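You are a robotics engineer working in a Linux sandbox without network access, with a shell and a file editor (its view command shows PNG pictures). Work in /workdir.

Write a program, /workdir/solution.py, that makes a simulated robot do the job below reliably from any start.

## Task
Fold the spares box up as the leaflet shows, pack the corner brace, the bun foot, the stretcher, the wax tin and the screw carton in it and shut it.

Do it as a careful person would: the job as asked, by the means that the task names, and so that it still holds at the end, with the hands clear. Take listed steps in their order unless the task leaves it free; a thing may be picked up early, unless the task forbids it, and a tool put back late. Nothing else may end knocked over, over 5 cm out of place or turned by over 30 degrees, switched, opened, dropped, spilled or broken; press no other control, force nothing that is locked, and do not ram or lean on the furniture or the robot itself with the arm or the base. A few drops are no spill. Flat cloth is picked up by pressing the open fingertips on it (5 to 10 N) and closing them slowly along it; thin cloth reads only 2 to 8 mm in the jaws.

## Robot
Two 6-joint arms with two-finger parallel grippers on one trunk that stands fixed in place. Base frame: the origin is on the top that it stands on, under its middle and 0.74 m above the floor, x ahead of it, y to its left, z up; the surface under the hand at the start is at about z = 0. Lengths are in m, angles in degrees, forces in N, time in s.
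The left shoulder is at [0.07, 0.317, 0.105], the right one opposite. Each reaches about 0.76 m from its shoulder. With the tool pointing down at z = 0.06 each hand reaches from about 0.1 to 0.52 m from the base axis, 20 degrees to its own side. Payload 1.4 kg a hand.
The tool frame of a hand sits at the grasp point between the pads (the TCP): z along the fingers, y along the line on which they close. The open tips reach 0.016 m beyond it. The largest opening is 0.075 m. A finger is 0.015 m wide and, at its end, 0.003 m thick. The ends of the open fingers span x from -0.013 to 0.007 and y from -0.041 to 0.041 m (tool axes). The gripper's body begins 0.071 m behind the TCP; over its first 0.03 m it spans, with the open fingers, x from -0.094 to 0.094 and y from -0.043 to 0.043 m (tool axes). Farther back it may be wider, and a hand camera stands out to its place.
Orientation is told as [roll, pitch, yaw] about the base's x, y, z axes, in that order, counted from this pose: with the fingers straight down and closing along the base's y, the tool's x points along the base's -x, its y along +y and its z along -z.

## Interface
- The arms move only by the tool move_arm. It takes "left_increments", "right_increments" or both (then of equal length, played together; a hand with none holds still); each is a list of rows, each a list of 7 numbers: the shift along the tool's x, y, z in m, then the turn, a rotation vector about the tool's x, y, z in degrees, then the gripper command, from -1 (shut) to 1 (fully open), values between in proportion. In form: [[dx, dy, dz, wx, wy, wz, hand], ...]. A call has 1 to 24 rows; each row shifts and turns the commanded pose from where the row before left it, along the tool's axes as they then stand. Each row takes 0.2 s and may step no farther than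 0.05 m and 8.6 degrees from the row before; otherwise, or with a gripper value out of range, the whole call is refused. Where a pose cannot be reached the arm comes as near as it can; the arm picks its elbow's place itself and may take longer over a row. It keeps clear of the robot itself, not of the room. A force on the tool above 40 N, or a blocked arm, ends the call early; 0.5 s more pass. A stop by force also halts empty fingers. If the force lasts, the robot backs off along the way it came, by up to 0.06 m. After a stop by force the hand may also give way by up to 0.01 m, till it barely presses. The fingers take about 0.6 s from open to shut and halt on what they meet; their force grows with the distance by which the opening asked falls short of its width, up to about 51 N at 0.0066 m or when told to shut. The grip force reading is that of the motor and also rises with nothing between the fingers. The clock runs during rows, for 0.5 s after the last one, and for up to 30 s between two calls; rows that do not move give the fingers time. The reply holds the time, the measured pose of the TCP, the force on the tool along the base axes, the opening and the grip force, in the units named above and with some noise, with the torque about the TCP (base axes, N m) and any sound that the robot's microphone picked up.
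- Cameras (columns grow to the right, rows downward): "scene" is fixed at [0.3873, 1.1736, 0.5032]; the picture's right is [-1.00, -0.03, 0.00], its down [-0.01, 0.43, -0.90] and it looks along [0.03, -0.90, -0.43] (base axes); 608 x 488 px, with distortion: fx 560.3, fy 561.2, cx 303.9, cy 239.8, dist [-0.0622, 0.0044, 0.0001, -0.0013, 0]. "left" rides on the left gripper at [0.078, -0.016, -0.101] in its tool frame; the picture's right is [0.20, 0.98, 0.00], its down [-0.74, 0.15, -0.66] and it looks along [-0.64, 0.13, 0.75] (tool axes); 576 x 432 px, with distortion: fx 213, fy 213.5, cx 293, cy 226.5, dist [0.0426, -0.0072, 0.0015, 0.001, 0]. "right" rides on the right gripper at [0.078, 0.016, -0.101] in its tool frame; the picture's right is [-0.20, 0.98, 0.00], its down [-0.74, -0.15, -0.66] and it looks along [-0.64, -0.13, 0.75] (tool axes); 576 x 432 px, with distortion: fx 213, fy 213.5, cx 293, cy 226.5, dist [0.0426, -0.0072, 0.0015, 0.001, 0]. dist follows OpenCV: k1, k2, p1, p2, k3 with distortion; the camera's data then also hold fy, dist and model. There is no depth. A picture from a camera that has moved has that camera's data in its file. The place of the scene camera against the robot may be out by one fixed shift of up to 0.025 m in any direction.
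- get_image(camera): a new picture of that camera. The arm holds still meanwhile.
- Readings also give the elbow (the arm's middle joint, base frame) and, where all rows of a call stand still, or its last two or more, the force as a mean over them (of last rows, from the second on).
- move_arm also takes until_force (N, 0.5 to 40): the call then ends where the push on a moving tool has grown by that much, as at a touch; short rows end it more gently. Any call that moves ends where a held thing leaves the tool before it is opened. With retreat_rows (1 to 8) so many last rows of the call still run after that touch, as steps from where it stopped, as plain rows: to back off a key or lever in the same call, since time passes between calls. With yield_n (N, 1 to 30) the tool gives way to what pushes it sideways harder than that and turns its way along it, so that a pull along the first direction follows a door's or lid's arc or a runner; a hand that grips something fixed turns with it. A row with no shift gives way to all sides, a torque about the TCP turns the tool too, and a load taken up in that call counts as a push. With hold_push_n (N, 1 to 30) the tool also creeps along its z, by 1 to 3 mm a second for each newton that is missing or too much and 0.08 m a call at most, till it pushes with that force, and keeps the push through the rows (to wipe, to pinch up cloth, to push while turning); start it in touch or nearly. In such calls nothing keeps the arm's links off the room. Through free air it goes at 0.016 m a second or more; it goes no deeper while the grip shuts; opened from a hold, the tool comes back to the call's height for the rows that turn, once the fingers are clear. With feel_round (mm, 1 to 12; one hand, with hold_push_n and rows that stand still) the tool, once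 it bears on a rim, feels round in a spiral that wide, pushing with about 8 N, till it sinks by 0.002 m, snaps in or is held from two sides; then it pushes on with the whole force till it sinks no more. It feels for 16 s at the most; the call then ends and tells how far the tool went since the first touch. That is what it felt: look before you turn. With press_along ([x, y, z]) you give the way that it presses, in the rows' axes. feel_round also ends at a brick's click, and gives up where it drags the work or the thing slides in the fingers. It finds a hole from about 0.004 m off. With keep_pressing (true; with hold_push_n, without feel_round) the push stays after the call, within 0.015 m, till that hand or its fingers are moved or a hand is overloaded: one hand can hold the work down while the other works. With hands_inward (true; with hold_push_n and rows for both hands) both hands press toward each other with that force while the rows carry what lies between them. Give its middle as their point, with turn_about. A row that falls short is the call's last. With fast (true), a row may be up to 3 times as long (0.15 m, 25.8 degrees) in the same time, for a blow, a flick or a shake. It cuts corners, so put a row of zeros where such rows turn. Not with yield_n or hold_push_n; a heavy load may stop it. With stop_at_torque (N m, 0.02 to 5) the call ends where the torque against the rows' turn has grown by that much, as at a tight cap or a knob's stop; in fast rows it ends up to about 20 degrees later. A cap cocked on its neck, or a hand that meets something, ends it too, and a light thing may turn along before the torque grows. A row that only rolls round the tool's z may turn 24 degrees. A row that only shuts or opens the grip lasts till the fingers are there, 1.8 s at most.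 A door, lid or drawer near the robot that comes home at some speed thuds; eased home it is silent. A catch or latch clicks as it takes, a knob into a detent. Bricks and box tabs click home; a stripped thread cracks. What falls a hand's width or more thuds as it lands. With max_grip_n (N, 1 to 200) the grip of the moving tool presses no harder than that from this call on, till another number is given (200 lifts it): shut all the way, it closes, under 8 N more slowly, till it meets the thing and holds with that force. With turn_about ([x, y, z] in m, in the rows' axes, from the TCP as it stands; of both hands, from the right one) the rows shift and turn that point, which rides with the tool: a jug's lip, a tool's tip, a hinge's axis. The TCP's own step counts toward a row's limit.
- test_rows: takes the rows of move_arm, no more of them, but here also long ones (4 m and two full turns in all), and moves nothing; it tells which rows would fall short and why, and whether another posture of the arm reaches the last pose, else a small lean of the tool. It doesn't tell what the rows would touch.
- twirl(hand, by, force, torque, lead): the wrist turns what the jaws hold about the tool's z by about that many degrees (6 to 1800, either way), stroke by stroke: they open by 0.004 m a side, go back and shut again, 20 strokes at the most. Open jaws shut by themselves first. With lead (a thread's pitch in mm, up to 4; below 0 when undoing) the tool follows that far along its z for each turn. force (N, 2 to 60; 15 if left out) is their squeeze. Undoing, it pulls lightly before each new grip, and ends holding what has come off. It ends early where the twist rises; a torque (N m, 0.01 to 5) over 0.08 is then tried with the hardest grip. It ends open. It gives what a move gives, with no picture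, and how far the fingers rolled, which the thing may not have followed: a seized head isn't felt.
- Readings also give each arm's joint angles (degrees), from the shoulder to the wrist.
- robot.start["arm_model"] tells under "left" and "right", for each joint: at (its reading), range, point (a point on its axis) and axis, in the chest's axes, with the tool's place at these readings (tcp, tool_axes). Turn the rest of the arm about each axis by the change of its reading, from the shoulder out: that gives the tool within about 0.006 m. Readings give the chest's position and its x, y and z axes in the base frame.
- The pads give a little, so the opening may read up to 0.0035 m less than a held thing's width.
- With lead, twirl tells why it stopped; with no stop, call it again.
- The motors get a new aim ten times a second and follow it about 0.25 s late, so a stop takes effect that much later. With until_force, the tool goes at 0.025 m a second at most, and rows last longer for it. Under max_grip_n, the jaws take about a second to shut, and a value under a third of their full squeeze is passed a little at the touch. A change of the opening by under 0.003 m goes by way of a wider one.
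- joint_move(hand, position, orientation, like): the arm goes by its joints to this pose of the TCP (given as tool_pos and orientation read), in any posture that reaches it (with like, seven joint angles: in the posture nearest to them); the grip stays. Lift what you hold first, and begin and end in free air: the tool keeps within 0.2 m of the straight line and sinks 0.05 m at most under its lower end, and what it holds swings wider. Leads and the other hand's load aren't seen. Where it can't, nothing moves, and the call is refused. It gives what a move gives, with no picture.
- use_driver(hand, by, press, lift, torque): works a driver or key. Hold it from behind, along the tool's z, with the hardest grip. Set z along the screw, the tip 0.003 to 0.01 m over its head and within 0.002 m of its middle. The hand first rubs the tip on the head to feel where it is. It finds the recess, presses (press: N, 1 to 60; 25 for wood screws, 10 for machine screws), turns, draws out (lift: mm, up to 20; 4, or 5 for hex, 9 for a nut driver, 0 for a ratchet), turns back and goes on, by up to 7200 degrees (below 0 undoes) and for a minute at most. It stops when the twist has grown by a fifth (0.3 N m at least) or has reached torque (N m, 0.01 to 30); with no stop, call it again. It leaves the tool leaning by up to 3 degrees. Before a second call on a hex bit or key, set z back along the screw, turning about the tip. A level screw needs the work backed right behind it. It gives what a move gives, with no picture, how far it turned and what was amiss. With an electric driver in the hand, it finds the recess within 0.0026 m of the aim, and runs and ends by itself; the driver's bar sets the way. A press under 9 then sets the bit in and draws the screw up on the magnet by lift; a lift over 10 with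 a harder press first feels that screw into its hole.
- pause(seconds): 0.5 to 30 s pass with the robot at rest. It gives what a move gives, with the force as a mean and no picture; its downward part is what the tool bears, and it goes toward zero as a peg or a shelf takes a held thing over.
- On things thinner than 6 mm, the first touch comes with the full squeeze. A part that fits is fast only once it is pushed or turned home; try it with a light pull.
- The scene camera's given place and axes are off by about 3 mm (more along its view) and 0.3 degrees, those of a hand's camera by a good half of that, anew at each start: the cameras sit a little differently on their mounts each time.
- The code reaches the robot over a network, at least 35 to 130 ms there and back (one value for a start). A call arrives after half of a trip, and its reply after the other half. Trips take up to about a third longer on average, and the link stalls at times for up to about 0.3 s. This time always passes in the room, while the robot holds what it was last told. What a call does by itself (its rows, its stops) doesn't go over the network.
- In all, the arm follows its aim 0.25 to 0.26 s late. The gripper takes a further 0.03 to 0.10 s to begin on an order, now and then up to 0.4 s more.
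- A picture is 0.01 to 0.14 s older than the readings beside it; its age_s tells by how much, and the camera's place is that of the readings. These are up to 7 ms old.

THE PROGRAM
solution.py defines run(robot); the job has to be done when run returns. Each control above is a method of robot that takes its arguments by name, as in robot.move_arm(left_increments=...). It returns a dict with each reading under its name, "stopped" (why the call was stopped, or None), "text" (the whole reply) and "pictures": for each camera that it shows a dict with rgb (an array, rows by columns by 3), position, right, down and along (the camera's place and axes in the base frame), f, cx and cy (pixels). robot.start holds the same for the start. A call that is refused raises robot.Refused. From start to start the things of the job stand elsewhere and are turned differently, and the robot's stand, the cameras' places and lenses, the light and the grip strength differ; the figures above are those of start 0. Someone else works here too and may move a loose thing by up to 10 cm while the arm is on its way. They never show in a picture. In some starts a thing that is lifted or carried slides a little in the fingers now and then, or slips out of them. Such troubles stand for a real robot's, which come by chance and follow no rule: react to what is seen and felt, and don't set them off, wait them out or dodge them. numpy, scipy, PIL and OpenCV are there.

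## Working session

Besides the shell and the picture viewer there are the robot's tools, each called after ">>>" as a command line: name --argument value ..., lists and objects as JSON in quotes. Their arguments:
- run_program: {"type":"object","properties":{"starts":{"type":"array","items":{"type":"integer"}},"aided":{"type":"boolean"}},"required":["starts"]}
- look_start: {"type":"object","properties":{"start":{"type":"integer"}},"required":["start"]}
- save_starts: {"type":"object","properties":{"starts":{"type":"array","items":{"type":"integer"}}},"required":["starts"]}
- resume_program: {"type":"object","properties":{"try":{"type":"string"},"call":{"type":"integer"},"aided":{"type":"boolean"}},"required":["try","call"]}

Start 0 reads:
time_s: 0.0
left_tool_pos: [0.1593, 0.5417, 0.1283]
left_orientation: [0.8, 0.2, 0.1]
left_contact_force: [-0.3, -0.6, -0.1]
left_torque: [0.01, 0.05, -0.03]
left_width: 0.075
left_finger_force: 0.0
left_joint angles: [-58.9, 1.3, 0.0, 102.6, 75.5, 90.6, -58.9]
left_elbow: [0.0737, 0.3219, 0.369]
right_tool_pos: [0.3017, -0.2452, 0.1816]
right_orientation: [6.7, -27.9, -1.3]
right_contact_force: [0.9, 0.8, -0.5]
right_torque: [0.02, 0.04, 0.0]
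right_width: 0.075
right_finger_force: 0.1
right_joint angles: [10.1, -20.8, 0.0, 110.5, 61.7, 88.7, 10.1]
right_elbow: [-0.0133, -0.3128, 0.352]
chest position: [0.0001, -0.0001, 0.1052]
chest axes: [[1.0, 0.0, 0.0], [0.0, 1.0, 0.0], [0.0, 0.0, 1.0]]
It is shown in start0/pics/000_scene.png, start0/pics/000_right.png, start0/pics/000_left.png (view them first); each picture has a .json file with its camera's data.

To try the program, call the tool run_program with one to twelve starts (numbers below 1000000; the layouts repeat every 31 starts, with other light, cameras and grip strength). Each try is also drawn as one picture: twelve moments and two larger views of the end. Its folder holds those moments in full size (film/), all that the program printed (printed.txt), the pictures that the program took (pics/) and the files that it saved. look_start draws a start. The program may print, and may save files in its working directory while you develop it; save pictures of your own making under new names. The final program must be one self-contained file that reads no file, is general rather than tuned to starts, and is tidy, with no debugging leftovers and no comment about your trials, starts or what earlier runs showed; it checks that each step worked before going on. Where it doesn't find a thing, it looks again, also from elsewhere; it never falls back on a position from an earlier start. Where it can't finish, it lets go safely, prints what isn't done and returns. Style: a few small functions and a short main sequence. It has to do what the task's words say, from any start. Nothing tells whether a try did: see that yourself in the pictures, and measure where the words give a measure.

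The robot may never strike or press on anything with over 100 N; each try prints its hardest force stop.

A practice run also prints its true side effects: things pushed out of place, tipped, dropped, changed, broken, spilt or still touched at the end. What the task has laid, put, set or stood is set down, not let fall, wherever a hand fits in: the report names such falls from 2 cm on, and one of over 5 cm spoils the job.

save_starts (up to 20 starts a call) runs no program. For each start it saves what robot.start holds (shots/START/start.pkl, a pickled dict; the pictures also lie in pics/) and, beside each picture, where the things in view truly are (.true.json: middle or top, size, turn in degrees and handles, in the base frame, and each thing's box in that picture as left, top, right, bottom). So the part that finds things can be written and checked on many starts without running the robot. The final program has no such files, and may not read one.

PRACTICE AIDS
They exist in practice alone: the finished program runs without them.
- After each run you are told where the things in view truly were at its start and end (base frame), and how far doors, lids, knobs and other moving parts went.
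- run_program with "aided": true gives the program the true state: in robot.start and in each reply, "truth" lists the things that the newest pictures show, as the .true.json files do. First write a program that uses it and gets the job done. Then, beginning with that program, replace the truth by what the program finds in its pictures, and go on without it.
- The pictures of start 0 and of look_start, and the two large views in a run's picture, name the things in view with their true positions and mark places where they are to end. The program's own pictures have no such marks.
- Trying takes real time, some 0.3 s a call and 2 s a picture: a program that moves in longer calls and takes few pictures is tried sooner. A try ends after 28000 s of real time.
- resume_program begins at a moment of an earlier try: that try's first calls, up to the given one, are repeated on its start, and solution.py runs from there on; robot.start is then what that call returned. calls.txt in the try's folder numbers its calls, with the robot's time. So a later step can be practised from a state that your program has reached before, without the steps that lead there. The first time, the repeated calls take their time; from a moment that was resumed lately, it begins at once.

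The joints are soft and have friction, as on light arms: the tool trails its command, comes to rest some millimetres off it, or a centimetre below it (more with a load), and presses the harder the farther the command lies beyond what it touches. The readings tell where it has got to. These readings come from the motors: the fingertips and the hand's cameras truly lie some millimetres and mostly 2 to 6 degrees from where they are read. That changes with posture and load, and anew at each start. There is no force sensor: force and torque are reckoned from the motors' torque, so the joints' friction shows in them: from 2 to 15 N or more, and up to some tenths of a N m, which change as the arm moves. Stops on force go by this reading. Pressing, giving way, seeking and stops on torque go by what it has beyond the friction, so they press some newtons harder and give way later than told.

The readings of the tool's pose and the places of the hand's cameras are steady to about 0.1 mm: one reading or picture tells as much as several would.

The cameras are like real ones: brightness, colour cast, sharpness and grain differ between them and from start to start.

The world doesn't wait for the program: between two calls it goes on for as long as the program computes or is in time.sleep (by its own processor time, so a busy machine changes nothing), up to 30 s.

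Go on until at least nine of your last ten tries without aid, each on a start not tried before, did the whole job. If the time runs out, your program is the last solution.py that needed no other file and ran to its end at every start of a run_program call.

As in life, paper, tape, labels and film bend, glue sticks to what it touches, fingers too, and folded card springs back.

```bash
cd /workdir; ls -laR . | head -50; cat start0/pics/*.json; nproc; free -g; python3 -c "import sys, numpy, scipy, cv2; print(sys.version, numpy.__version__, scipy.__version__, cv2.__version__)"
```

```text
.:
total 16
drwxr-xr-x  4 agent agent 4096 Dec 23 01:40 .
drwxr-xr-x 22 root  root  4096 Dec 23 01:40 ..
drwxr-xr-x  2 agent agent 4096 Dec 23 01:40 pics
drwxr-xr-x  3 agent agent 4096 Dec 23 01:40 start0

./pics:
total 8
drwxr-xr-x 2 agent agent 4096 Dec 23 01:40 .
drwxr-xr-x 4 agent agent 4096 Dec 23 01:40 ..

./start0:
total 12
drwxr-xr-x 3 agent agent 4096 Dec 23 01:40 .
drwxr-xr-x 4 agent agent 4096 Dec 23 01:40 ..
drwxr-xr-x 2 agent agent 4096 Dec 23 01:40 pics

./start0/pics:
total 1088
drwxr-xr-x 2 agent agent   4096 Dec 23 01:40 .
drwxr-xr-x 3 agent agent   4096 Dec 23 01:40 ..
-rw-r--r-- 1 agent agent    275 Jan  1  1970 000_left.json
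-rw-r--r-- 1 agent agent 391240 Jan  1  1970 000_left.png
-rw-r--r-- 1 agent agent    275 Jan  1  1970 000_right.json
-rw-r--r-- 1 agent agent 331586 Jan  1  1970 000_right.png
-rw-r--r-- 1 agent agent    278 Jan  1  1970 000_scene.json
-rw-r--r-- 1 agent agent 367647 Jan  1  1970 000_scene.png
{"position": [0.0826, 0.5244, 0.2291], "right": [-0.2043, 0.9788, 0.0155], "down": [0.7419, 0.1446, 0.6548], "along": [0.6386, 0.1453, -0.7557], "f": 213.0, "cx": 293.0, "cy": 226.5, "fy": 213.5, "dist": [0.0426, -0.0072, 0.0015, 0.001, 0], "model": "radial", "age_s": 0.016}{"position": [0.1862, -0.2384, 0.2354], "right": [0.1481, 0.9693, 0.1961], "down": [0.3516, -0.237, 0.9057], "along": [0.9244, -0.0651, -0.376], "f": 213.0, "cx": 293.0, "cy": 226.5, "fy": 213.5, "dist": [0.0426, -0.0072, 0.0015, 0.001, 0], "model": "radial", "age_s": 0.026}{"position": [0.3873, 1.1736, 0.5032], "right": [-0.9996, -0.0287, 0.0], "down": [-0.0125, 0.4343, -0.9007], "along": [0.0259, -0.9003, -0.4345], "f": 560.3, "cx": 303.9, "cy": 239.8, "fy": 561.2, "dist": [-0.0622, 0.0044, 0.0001, -0.0013, 0], "model": "radial", "age_s": 0.081}2
               total        used        free      shared  buff/cache   available
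Mem:               3           0           3           0           0           3
Swap:              0           0           0
3.13.15 (main, Aug  5 2026, 12:25:43) [GCC 15.3.0] 2.3.5 1.16.1 4.12.0
```

View /workdir/start0/pics/000_scene.png

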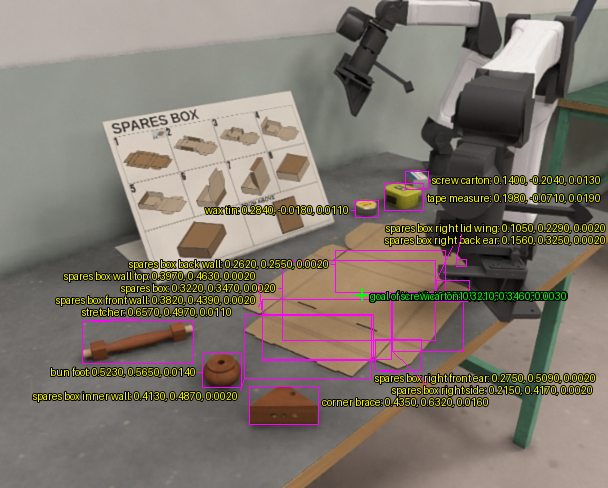

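View /workdir/start0/pics/000_right.png

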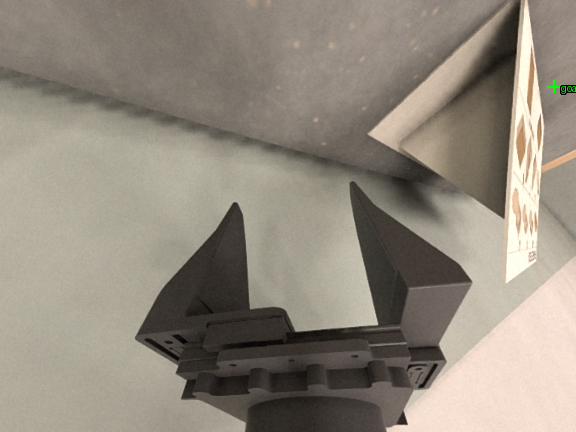

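View /workdir/start0/pics/000_left.png

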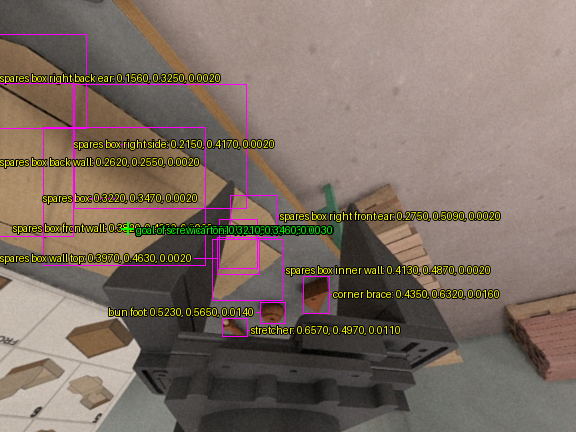

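>>> save_starts --starts '[0,1,2,3,4,5,6,7,8,9,10,11,12,13,14,15,16,17,18,19]'

```text
shots/0: start.pkl, pics/000_scene.true.json, pics/000_right.true.json, pics/000_left.true.json
shots/1: start.pkl, pics/000_scene.true.json, pics/000_right.true.json, pics/000_left.true.json
shots/2: start.pkl, pics/000_scene.true.json, pics/000_right.true.json, pics/000_left.true.json
shots/3: start.pkl, pics/000_scene.true.json, pics/000_right.true.json, pics/000_left.true.json
shots/4: start.pkl, pics/000_scene.true.json, pics/000_right.true.json, pics/000_left.true.json
shots/5: start.pkl, pics/000_scene.true.json, pics/000_right.true.json, pics/000_left.true.json
shots/6: start.pkl, pics/000_scene.true.json, pics/000_right.true.json, pics/000_left.true.json
shots/7: start.pkl, pics/000_scene.true.json, pics/000_right.true.json, pics/000_left.true.json
shots/8: start.pkl, pics/000_scene.true.json, pics/000_right.true.json, pics/000_left.true.json
shots/9: start.pkl, pics/000_scene.true.json, pics/000_right.true.json, pics/000_left.true.json
shots/10: start.pkl, pics/000_scene.true.json, pics/000_right.true.json, pics/000_left.true.json
shots/11: start.pkl, pics/000_scene.true.json, pics/000_right.true.json, pics/000_left.true.json
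shots/12: start.pkl, pics/000_scene.true.json, pics/000_right.true.json, pics/000_left.true.json
shots/13: start.pkl, pics/000_scene.true.json, pics/000_right.true.json, pics/000_left.true.json
shots/14: start.pkl, pics/000_scene.true.json, pics/000_right.true.json, pics/000_left.true.json
shots/15: start.pkl, pics/000_scene.true.json, pics/000_right.true.json, pics/000_left.true.json
shots/16: start.pkl, pics/000_scene.true.json, pics/000_right.true.json, pics/000_left.true.json
shots/17: start.pkl, pics/000_scene.true.json, pics/000_right.true.json, pics/000_left.true.json
shots/18: start.pkl, pics/000_scene.true.json, pics/000_right.true.json, pics/000_left.true.json
shots/19: start.pkl, pics/000_scene.true.json, pics/000_right.true.json, pics/000_left.true.json
```

```bash
cd /workdir; ls -R shots/0; cat shots/0/pics/000_scene.true.json; python3 -c "
import pickle
s=pickle.load(open('shots/0/start.pkl','rb'))
for k,v in s.items():
    if k=='pictures':
        for c,p in v.items(): print(c,{a:(b if a!='rgb' else b.shape) for a,b in p.items()})
    else: print(k,':',v)
"
```

```text
shots/0:
pics
start.pkl

shots/0/pics:
000_left.json
000_left.png
000_left.true.json
000_right.json
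000_right.png
000_right.true.json
000_scene.json
000_scene.png
000_scene.true.json
{"time_s": 0.0, "things": [{"name": "spares box", "centre": [0.322, 0.347, 0.002], "size": [0.203, 0.168, 0.003], "yaw": 147.0, "tilt": 0, "foot_top_z": [0.0, 0.003], "box": [282, 260, 435, 340]}, {"name": "corner brace", "centre": [0.435, 0.632, 0.016], "size": [0.084, 0.036, 0.031], "yaw": -178.0, "tilt": 0, "foot_top_z": [0.0, 0.031], "box": [249, 386, 318, 424]}, {"name": "spares box inside", "top": [0.321, 0.346, 0.003], "size": [0.176, 0.131], "yaw": 147.0}, {"name": "bun foot", "centre": [0.523, 0.565, 0.014], "size": [0.052, 0.052, 0.028], "yaw": -6.0, "tilt": 0, "foot_top_z": [0.0, 0.028], "box": [202, 353, 241, 387]}, {"name": "stretcher", "centre": [0.657, 0.497, 0.011], "size": [0.16, 0.021, 0.021], "yaw": -155.0, "tilt": 0, "foot_top_z": [0.0, 0.021], "box": [82, 321, 193, 363]}, {"name": "wax tin", "centre": [0.284, -0.018, 0.011], "size": [0.052, 0.052, 0.021], "yaw": -149.0, "tilt": 0, "foot_top_z": [0.0, 0.021], "box": [355, 200, 378, 217]}, {"name": "screw carton", "centre": [0.14, -0.204, 0.013], "size": [0.062, 0.04, 0.026], "yaw": -78.0, "tilt": 0, "foot_top_z": [0.0, 0.026], "box": [405, 171, 428, 189]}, {"name": "spares box right front ear", "centre": [0.275, 0.509, 0.002], "handles": [[0.291, 0.525, 0.002]], "moves": "turns", "axis": [0.84, -0.55, 0.0], "pivot": [0.259, 0.485, 0.002], "now": -0.0, "shut_open": [90.0, 0.0], "box": [375, 339, 421, 370]}, {"name": "spares box right side", "centre": [0.215, 0.417, 0.002], "moves": "turns", "axis": [0.55, 0.84, 0.0], "pivot": [0.237, 0.403, 0.002], "now": 0.0, "shut_open": [90.0, 0.0], "box": [392, 292, 463, 351]}, {"name": "spares box right back ear", "centre": [0.156, 0.325, 0.002], "handles": [[0.147, 0.305, 0.002]],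 "moves": "turns", "axis": [-0.84, 0.55, 0.0], "pivot": [0.171, 0.35, 0.002], "now": 0.0, "shut_open": [90.0, 0.0], "box": [436, 280, 469, 301]}, {"name": "tape measure", "centre": [0.198, -0.071, 0.019], "size": [0.08, 0.066, 0.038], "yaw": -49.0, "tilt": 0, "foot_top_z": [0.0, 0.038], "box": [384, 183, 423, 210]}, {"name": "spares box front wall", "centre": [0.382, 0.439, 0.002], "moves": "turns", "axis": [0.84, -0.55, 0.0], "pivot": [0.368, 0.418, 0.002], "now": -0.0, "shut_open": [90.0, 0.0], "box": [262, 299, 391, 359]}, {"name": "spares box wall top", "centre": [0.397, 0.463, 0.002], "moves": "turns", "axis": [0.84, -0.55, 0.0], "pivot": [0.396, 0.46, 0.002], "now": -0.0, "shut_open": [90.0, 0.0], "box": [262, 314, 373, 360]}, {"name": "spares box inner wall", "centre": [0.413, 0.487, 0.002], "handles": [[0.422, 0.501, 0.002]], "moves": "turns", "axis": [0.84, -0.55, 0.0], "pivot": [0.399, 0.466, 0.002], "now": -0.0, "shut_open": [90.0, 0.0], "box": [244, 315, 371, 378]}, {"name": "spares box back wall", "centre": [0.262, 0.255, 0.002], "moves": "turns", "axis": [-0.84, 0.55, 0.0], "pivot": [0.276, 0.277, 0.002], "now": -0.0, "shut_open": [90.0, 0.0], "box": [335, 250, 445, 292]}, {"name": "spares box right lid wing", "centre": [0.105, 0.229, 0.002], "handles": [[0.086, 0.227, 0.002]], "moves": "turns", "axis": [0.55, 0.84, 0.0], "pivot": [0.123, 0.221, 0.002], "now": 0.0, "shut_open": [90.0, 0.0], "box": [456, 259, 466, 266]}]}stopped : None
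text : time_s: 0.0
left_tool_pos: [0.1593, 0.5417, 0.1283]
left_orientation: [0.8, 0.2, 0.1]
left_contact_force: [-0.3, -0.6, -0.1]
left_torque: [0.01, 0.05, -0.03]
left_width: 0.075
left_finger_force: 0.0
left_joint angles: [-58.9, 1.3, 0.0, 102.6, 75.5, 90.6, -58.9]
left_elbow: [0.0737, 0.3219, 0.369]
right_tool_pos: [0.3017, -0.2452, 0.1816]
right_orientation: [6.7, -27.9, -1.3]
right_contact_force: [0.9, 0.8, -0.5]
right_torque: [0.02, 0.04, 0.0]
right_width: 0.075
right_finger_force: 0.1
right_joint angles: [10.1, -20.8, 0.0, 110.5, 61.7, 88.7, 10.1]
right_elbow: [-0.0133, -0.3128, 0.352]
chest position: [0.0001, -0.0001, 0.1052]
chest axes: [[1.0, 0.0, 0.0], [0.0, 1.0, 0.0], [0.0, 0.0, 1.0]]
time_s : 0.0
left_tool_pos : [0.1593, 0.5417, 0.1283]
left_orientation : [0.8, 0.2, 0.1]
left_contact_force : [-0.3, -0.6, -0.1]
left_torque : [0.01, 0.05, -0.03]
left_width : 0.075
left_finger_force : 0.0
left_joint angles : [-58.9, 1.3, 0.0, 102.6, 75.5, 90.6, -58.9]
left_elbow : [0.0737, 0.3219, 0.369]
right_tool_pos : [0.3017, -0.2452, 0.1816]
right_orientation : [6.7, -27.9, -1.3]
right_contact_force : [0.9, 0.8, -0.5]
right_torque : [0.02, 0.04, 0.0]
right_width : 0.075
right_finger_force : 0.1
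right_joint angles : [10.1, -20.8, 0.0, 110.5, 61.7, 88.7, 10.1]
right_elbow : [-0.0133, -0.3128, 0.352]
chest position : [0.0001, -0.0001, 0.1052]
chest axes : [[1.0, 0.0, 0.0], [0.0, 1.0, 0.0], [0.0, 0.0, 1.0]]
scene {'position': array([0.3873, 1.1736, 0.5032]), 'right': array([-0.9996, -0.0287,  0.    ]), 'down': array([-0.0125,  0.4343, -0.9007]), 'along': array([ 0.0259, -0.9003, -0.4345]), 'f': 560.3, 'cx': 303.9, 'cy': 239.8, 'fy': 561.2, 'dist': array([-0.0622,  0.0044,  0.0001, -0.0013,  0.    ]), 'model': 'radial', 'age_s': 0.081, 'rgb': (488, 608, 3)}
right {'position': array([ 0.1862, -0.2384,  0.2354]), 'right': array([0.1481, 0.9693, 0.1961]), 'down': array([ 0.3516, -0.237 ,  0.9057]), 'along': array([ 0.9244, -0.0651, -0.376 ]), 'f': 213.0, 'cx': 293.0, 'cy': 226.5, 'fy': 213.5, 'dist': array([ 0.0426, -0.0072,  0.0015,  0.001 ,  0.    ]), 'model': 'radial', 'age_s': 0.026, 'rgb': (432, 576, 3)}
left {'position': array([0.0826, 0.5244, 0.2291]), 'right': array([-0.2043,  0.9788,  0.0155]), 'down': array([0.7419, 0.1446, 0.6548]), 'along': array([ 0.6386,  0.1453, -0.7557]), 'f': 213.0, 'cx': 293.0, 'cy': 226.5, 'fy': 213.5, 'dist': array([ 0.0426, -0.0072,  0.0015,  0.001 ,  0.    ]), 'model': 'radial', 'age_s': 0.016, 'rgb': (432, 576, 3)}
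arm_model : {'left': {'at': [-58.93, 1.35, 0.0, 102.56, 75.5, 90.64, -58.88], 'range': [[-148.0, 173.0], [-88.0, 118.0], [0.0, 0.0], [2.0, 175.0], [-88.0, 88.0], [2.0, 178.0], [-118.0, 118.0]], 'point': [[0.06, 0.3, -0.0409], [0.0703, 0.3171, 0.0], [0.0703, 0.3171, 0.0], [0.0735, 0.3224, 0.264], [0.2037, 0.5385, 0.2633], [0.2245, 0.573, 0.1898], [0.204, 0.5397, 0.154]], 'axis': [[0.0, 0.0, -1.0], [-0.8565, 0.5161, 0.0], [0.0, 0.0, 0.0], [-0.8565, 0.5161, 0.0], [-0.8565, 0.5161, 0.0], [0.5161, 0.8565, 0.0104], [0.0042, -0.0147, 0.9999]], 'slides': [False, False, False, False, False, False, False], 'tcp': [0.1594, 0.5416, 0.0232], 'tool_axes': [[-1.0, -0.001, 0.0042], [-0.0009, 0.9999, 0.0148], [-0.0042, 0.0147, -0.9999]]}, 'right': {'at': [10.12, -20.84, 0.0, 110.53, 61.7, 88.71, 10.1], 'range': [[-148.0, 173.0], [-88.0, 118.0], [0.0, 0.0], [2.0, 175.0], [-88.0, 88.0], [2.0, 178.0], [-118.0, 118.0]], 'point': [[0.06, -0.3, -0.0409], [0.0797, -0.2965, 0.0], [0.0797, -0.2965, 0.0], [-0.0128, -0.313, 0.2468], [0.2281, -0.27, 0.3081], [0.2971, -0.2577, 0.262], [0.2795, -0.26, 0.2121]], 'axis': [[0.0, 0.0, 1.0], [-0.1757, 0.9845, 0.0], [0.0, 0.0, 0.0], [-0.1757, 0.9845, 0.0], [-0.1757, 0.9845, 0.0], [-0.8643, -0.1542, -0.4788], [0.4673, 0.1062, -0.8777]], 'slides': [False, False, False, False, False, False, False], 'tcp': [0.3018, -0.2452, 0.0766], 'tool_axes': [[-0.8835, 0.0204, -0.4679], [-0.0318, 0.9941, 0.1034], [0.4673, 0.1062, -0.8777]]}}
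```

View /workdir/shots/0/pics/000_scene.png

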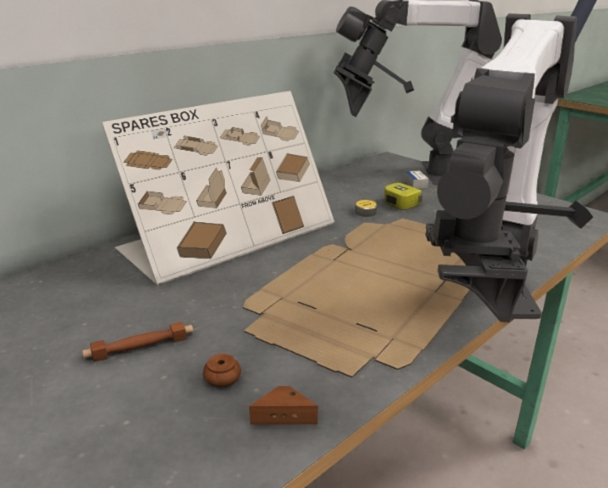

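>>> save_starts --starts '[20,21,22,23,24,25,26,27,28,29,30]'

```text
shots/20: start.pkl, pics/000_scene.true.json, pics/000_right.true.json, pics/000_left.true.json
shots/21: start.pkl, pics/000_scene.true.json, pics/000_right.true.json, pics/000_left.true.json
shots/22: start.pkl, pics/000_scene.true.json, pics/000_right.true.json, pics/000_left.true.json
shots/23: start.pkl, pics/000_scene.true.json, pics/000_right.true.json, pics/000_left.true.json
shots/24: start.pkl, pics/000_scene.true.json, pics/000_right.true.json, pics/000_left.true.json
shots/25: start.pkl, pics/000_scene.true.json, pics/000_right.true.json, pics/000_left.true.json
shots/26: start.pkl, pics/000_scene.true.json, pics/000_right.true.json, pics/000_left.true.json
shots/27: start.pkl, pics/000_scene.true.json, pics/000_right.true.json, pics/000_left.true.json
shots/28: start.pkl, pics/000_scene.true.json, pics/000_right.true.json, pics/000_left.true.json
shots/29: start.pkl, pics/000_scene.true.json, pics/000_right.true.json, pics/000_left.true.json
shots/30: start.pkl, pics/000_scene.true.json, pics/000_right.true.json, pics/000_left.true.json
```

```bash
cd /workdir; mkdir -p tmp; cat > tmp/mont.py <<'E'
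import cv2, numpy as np
for k in range(3):
    ims=[]
    for s in range(12*k,12*k+12):
        im=cv2.imread(f'shots/{s}/pics/000_scene.png')
        if im is None: im=np.zeros((488,608,3),np.uint8)
        im=cv2.resize(im,(486,390),interpolation=cv2.INTER_AREA)
        cv2.putText(im,str(s),(5,25),0,0.9,(0,0,255),2)
        ims.append(im)
    cv2.imwrite(f'tmp/m{k}.png',np.vstack([np.hstack(ims[4*i:4*i+4]) for i in range(3)]))
E
python3 tmp/mont.py 2>/dev/null
```

```text
(no output)
```

View /workdir/tmp/m0.png

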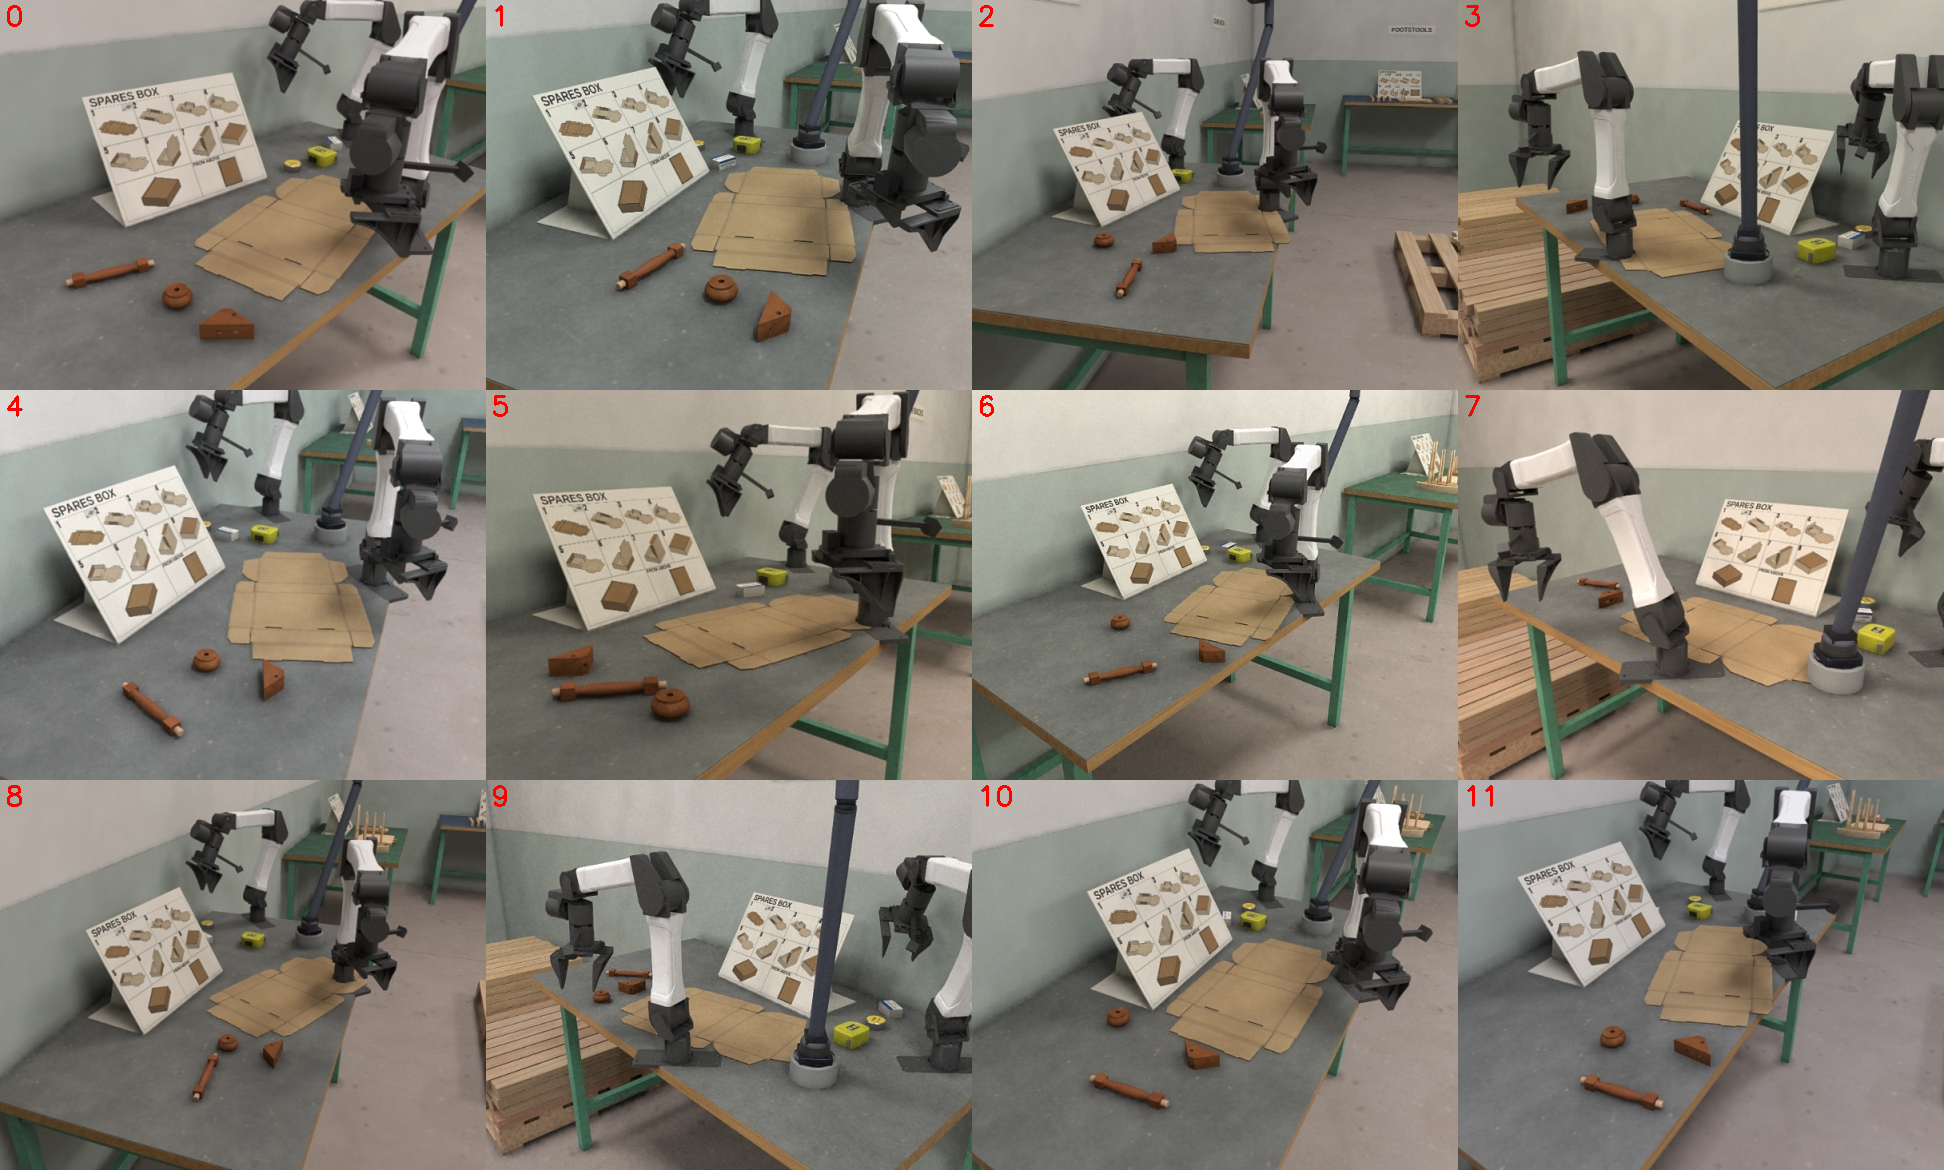

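```bash
cd /workdir; python3 tmp/mont.py 2>/dev/null; cat > tmp/lay.py <<'E'
import json,glob,pickle,numpy as np
for s in range(31):
    T={}
    for f in glob.glob(f'shots/{s}/pics/*.true.json'):
        for t in json.load(open(f))['things']: T[t['name']]=t
    st=pickle.load(open(f'shots/{s}/start.pkl','rb'))
    o=f'{s:2d} '
    for n in ['spares box','corner brace','bun foot','stretcher','wax tin','screw carton','tape measure']:
        t=T.get(n)
        o+=(f"{n.split()[-1][:4]} {t['centre'][0]:.2f},{t['centre'][1]:.2f},{t['yaw']:4.0f}| " if t else f'{n.split()[-1][:4]} -----|')
    print(o, np.round(st['pictures']['scene']['position'],1))
S={}
for s in range(31):
    for f in glob.glob(f'shots/{s}/pics/*.true.json'):
        for t in json.load(open(f))['things']: S.setdefault(t['name'],set()).add(tuple(t.get('size',[])))
for k,v in S.items(): print(k,v)
E
python3 tmp/lay.py
```

```text
 0 box 0.32,0.35, 147| brac 0.43,0.63,-178| foot 0.52,0.56,  -6| stre 0.66,0.50,-155| tin 0.28,-0.02,-149| cart 0.14,-0.20, -78| meas 0.20,-0.07, -49|  [0.4 1.2 0.5]
 1 box 0.28,0.33, 148| brac 0.44,0.62,  50| foot 0.48,0.52, 106| stre 0.56,0.41,-148| tin 0.26,-0.22,  52| cart 0.24,-0.04,-158| meas 0.13,-0.14, -49|  [0.7 1.1 0.4]
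 2 box 0.24,0.35, 149| brac 0.47,0.42,  24| foot 0.59,0.30,-143| stre 0.61,0.52,-128| tin -----|cart 0.27,-0.33,  33| meas 0.13,-0.14, -49|  [1.  1.4 0.5]
 3 box 0.28,0.28, 122| brac 0.41,0.57, -25| foot 0.54,0.43,  37| stre 0.49,0.21,  46| tin 0.32,-0.28, -48| cart 0.24,-0.23, 145| meas 0.13,-0.14, -49|  [-1.  -0.1  0.4]
 4 box 0.31,0.36, 153| brac 0.48,0.57,  66| foot 0.57,0.47,-175| stre 0.70,0.55, 112| tin 0.34,-0.24,  63| cart 0.29,-0.14, -58| meas 0.20,-0.07, -49|  [0.8 1.2 0.5]
 5 box 0.32,0.31, 120| brac 0.63,0.48,  44| foot 0.49,0.63,-130| stre 0.57,0.57,   3| tin 0.38,-0.16, 164| cart 0.28,0.04,  22| meas 0.20,-0.07, -49|  [0.5 1.2 0.3]
 6 box 0.28,0.35, 151| brac 0.38,0.61, -49| foot 0.58,0.42,-146| stre 0.57,0.66,-163| tin 0.32,-0.17,-132| cart 0.22,-0.18,-130| meas 0.20,-0.07, -49|  [0.5 1.6 0.6]
 7 box 0.27,0.23, 137| brac 0.44,0.48, -46| foot 0.52,0.32,-175| stre 0.59,0.54,-115| tin 0.36,-0.24,   0| cart 0.28,-0.18,-105| meas 0.13,-0.14, -49|  [-0.6  0.3  0.4]
 8 box 0.31,0.32, 110| brac 0.47,0.57,-135| foot 0.54,0.49,-129| stre 0.64,0.58,-128| tin 0.28,-0.31,-177| cart 0.34,-0.18, -76| meas 0.20,-0.07, -49|  [0.9 1.4 0.7]
 9 box 0.30,0.29, 148| brac 0.45,0.50, 102| foot 0.38,0.57, -26| stre 0.58,0.55, -96| tin 0.25,-0.19, 151| cart 0.33,-0.25,  13| meas 0.16,-0.11, -49|  [-0.9  0.1  0.6]
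10 box 0.35,0.33, 135| brac 0.52,0.51, -48| foot 0.66,0.34, -90| stre 0.66,0.56, -37| tin 0.17,-0.20,-172| cart 0.28,-0.13,-108| meas 0.20,-0.07, -49|  [0.6 1.1 0.6]
11 box 0.27,0.35, 157| brac 0.38,0.62, 133| foot 0.54,0.54,  51| stre 0.54,0.69, -36| tin 0.18,-0.20, 173| cart 0.36,-0.13, 165| meas 0.20,-0.07, -49|  [0.5 1.2 0.5]
12 box 0.29,0.25, 135| brac 0.36,0.55,  82| foot 0.59,0.37,-113| stre 0.56,0.47,-125| tin 0.28,-0.29, -35| cart 0.33,-0.15,-122| meas 0.13,-0.14, -49|  [0.6 1.1 0.6]
13 box 0.36,0.33, 104| brac 0.70,0.61,  -2| foot 0.61,0.45,  37| stre 0.59,0.53,-140| tin 0.38,-0.14, -42| cart 0.15,-0.17,  23| meas 0.20,-0.07, -49|  [0.5 1.3 0.3]
14 box 0.28,0.28, 147| brac 0.63,0.55,  54| foot 0.56,0.35,  56| stre 0.38,0.54, 132| tin 0.40,-0.23, -46| cart 0.18,-0.22, 120| meas 0.13,-0.14, -49|  [0.4 1.2 0.5]
15 box 0.33,0.37, 154| brac 0.62,0.50, -49| foot 0.58,0.41,  30| stre 0.55,0.68, -18| tin 0.35,-0.12, -17| cart 0.14,-0.22, 114| meas 0.20,-0.07, -49|  [0.5 1.3 0.4]
16 box 0.33,0.32, 136| brac 0.43,0.62,  57| foot 0.57,0.45, -69| stre 0.66,0.57, 175| tin 0.13,-0.17,  68| cart 0.34,-0.19,  56| meas 0.20,-0.07, -49|  [0.9 1.8 0.8]
17 box 0.32,0.39, 118| brac 0.64,0.51, 155| foot 0.66,0.35, -59| stre 0.56,0.67, 160| tin 0.27,-0.28, -60| cart 0.37,-0.17,  22| meas 0.20,-0.07, -49|  [0.5 1.3 0.5]
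18 box 0.29,0.26, 134| brac 0.36,0.55,  57| foot 0.49,0.42, -61| stre 0.56,0.61,  98| tin 0.33,-0.24,  82| cart 0.26,-0.14, -50| meas 0.13,-0.14, -49|  [-0.9 -0.1  0.6]
19 box 0.37,0.36, 125| brac 0.44,0.61, 141| foot 0.63,0.38,-153| stre 0.60,0.62,-160| tin 0.21,-0.21,  -5| cart 0.30,-0.16, -67| meas 0.20,-0.07, -49|  [0.7 1.2 0.4]
20 box 0.29,0.36, 149| brac 0.55,0.49, 155| foot 0.67,0.42,  97| stre 0.45,0.66,-153| tin 0.37,-0.19,-161| cart 0.36,-0.07,  23| meas 0.20,-0.07, -49|  [0.4 1.3 0.4]
21 box 0.26,0.26, 133| brac 0.45,0.53,-137| foot 0.52,0.36,-153| stre 0.64,0.40, -38| tin 0.27,-0.31,  73| cart 0.24,-0.13,-133| meas 0.13,-0.14, -49|  [0.6 1.1 0.6]
22 box 0.35,0.35, 121| brac 0.40,0.60, 156| foot 0.61,0.47, -88| stre 0.65,0.67,  -4| tin 0.33,-0.10, -61| cart 0.11,-0.12,  75| meas 0.20,-0.07, -49|  [0.6 1.6 0.4]
23 box 0.35,0.30, 102| brac 0.40,0.62,-112| foot 0.68,0.34, -65| stre 0.69,0.53, 146| tin 0.14,-0.15, -59| cart 0.32,-0.13, -87| meas 0.20,-0.07, -49|  [0.8 1.5 0.5]
24 box 0.33,0.31, 119| brac 0.51,0.54,  73| foot 0.62,0.45,  87| stre 0.74,0.48, -43| tin 0.24,-0.26,-138| cart 0.30,-0.13,-149| meas 0.20,-0.07, -49|  [0.7 1.1 0.6]
25 box 0.32,0.39, 175| brac 0.38,0.62, 173| foot 0.55,0.46, 127| stre 0.65,0.53, -13| tin 0.38,-0.27, 153| cart 0.28,-0.02,  86| meas 0.20,-0.07, -49|  [0.4 1.3 0.4]
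26 box 0.36,0.36, 103| brac 0.45,0.60,  90| foot 0.61,0.49, -96| stre -----|tin 0.26,-0.16, 124| cart 0.39,-0.17, 179| meas 0.20,-0.07, -49|  [-0.8 -0.   0.5]
27 box 0.32,0.33, 117| brac 0.47,0.55, 138| foot 0.54,0.64, 157| stre 0.64,0.53, 165| tin 0.32,-0.11,-126| cart 0.15,-0.18, 166| meas 0.20,-0.07, -49|  [0.5 1.5 0.4]
28 box 0.36,0.34, 130| brac 0.39,0.59, 163| foot 0.63,0.46, 166| stre 0.54,0.64, -67| tin 0.16,-0.20,  -1| cart 0.41,-0.11,-115| meas 0.20,-0.07, -49|  [0.8 1.4 0.7]
29 box 0.28,0.34, 153| brac 0.55,0.53,-178| foot 0.63,0.45,-169| stre 0.44,0.62, -32| tin 0.33,-0.11,-176| cart 0.26,-0.19, -82| meas 0.20,-0.07, -49|  [0.7 1.1 0.4]
30 box 0.28,0.36, 102| brac 0.55,0.33,-142| foot 0.52,0.51, -27| stre 0.74,0.52, -17| tin 0.40,-0.15, 177| cart 0.28,-0.23, 127| meas 0.20,-0.07, -49|  [0.7 1.6 0.5]
spares box {(0.203, 0.168, 0.003)}
corner brace {(0.084, 0.036, 0.031)}
spares box inside {(0.176, 0.131)}
bun foot {(0.052, 0.052, 0.028)}
stretcher {(0.16, 0.021, 0.021)}
wax tin {(0.052, 0.052, 0.021)}
screw carton {(0.062, 0.04, 0.026)}
spares box right front ear {()}
spares box right side {()}
spares box right back ear {()}
tape measure {(0.08, 0.066, 0.038)}
spares box front wall {()}
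spares box wall top {()}
spares box inner wall {()}
spares box back wall {()}
spares box right lid wing {()}
spares box left lid wing {()}
spares box left front ear {()}
leaflet {(0.42, 0.193, 0.265)}
spares box lid {()}
spares box left back ear {()}
spares box lid flap {()}
```

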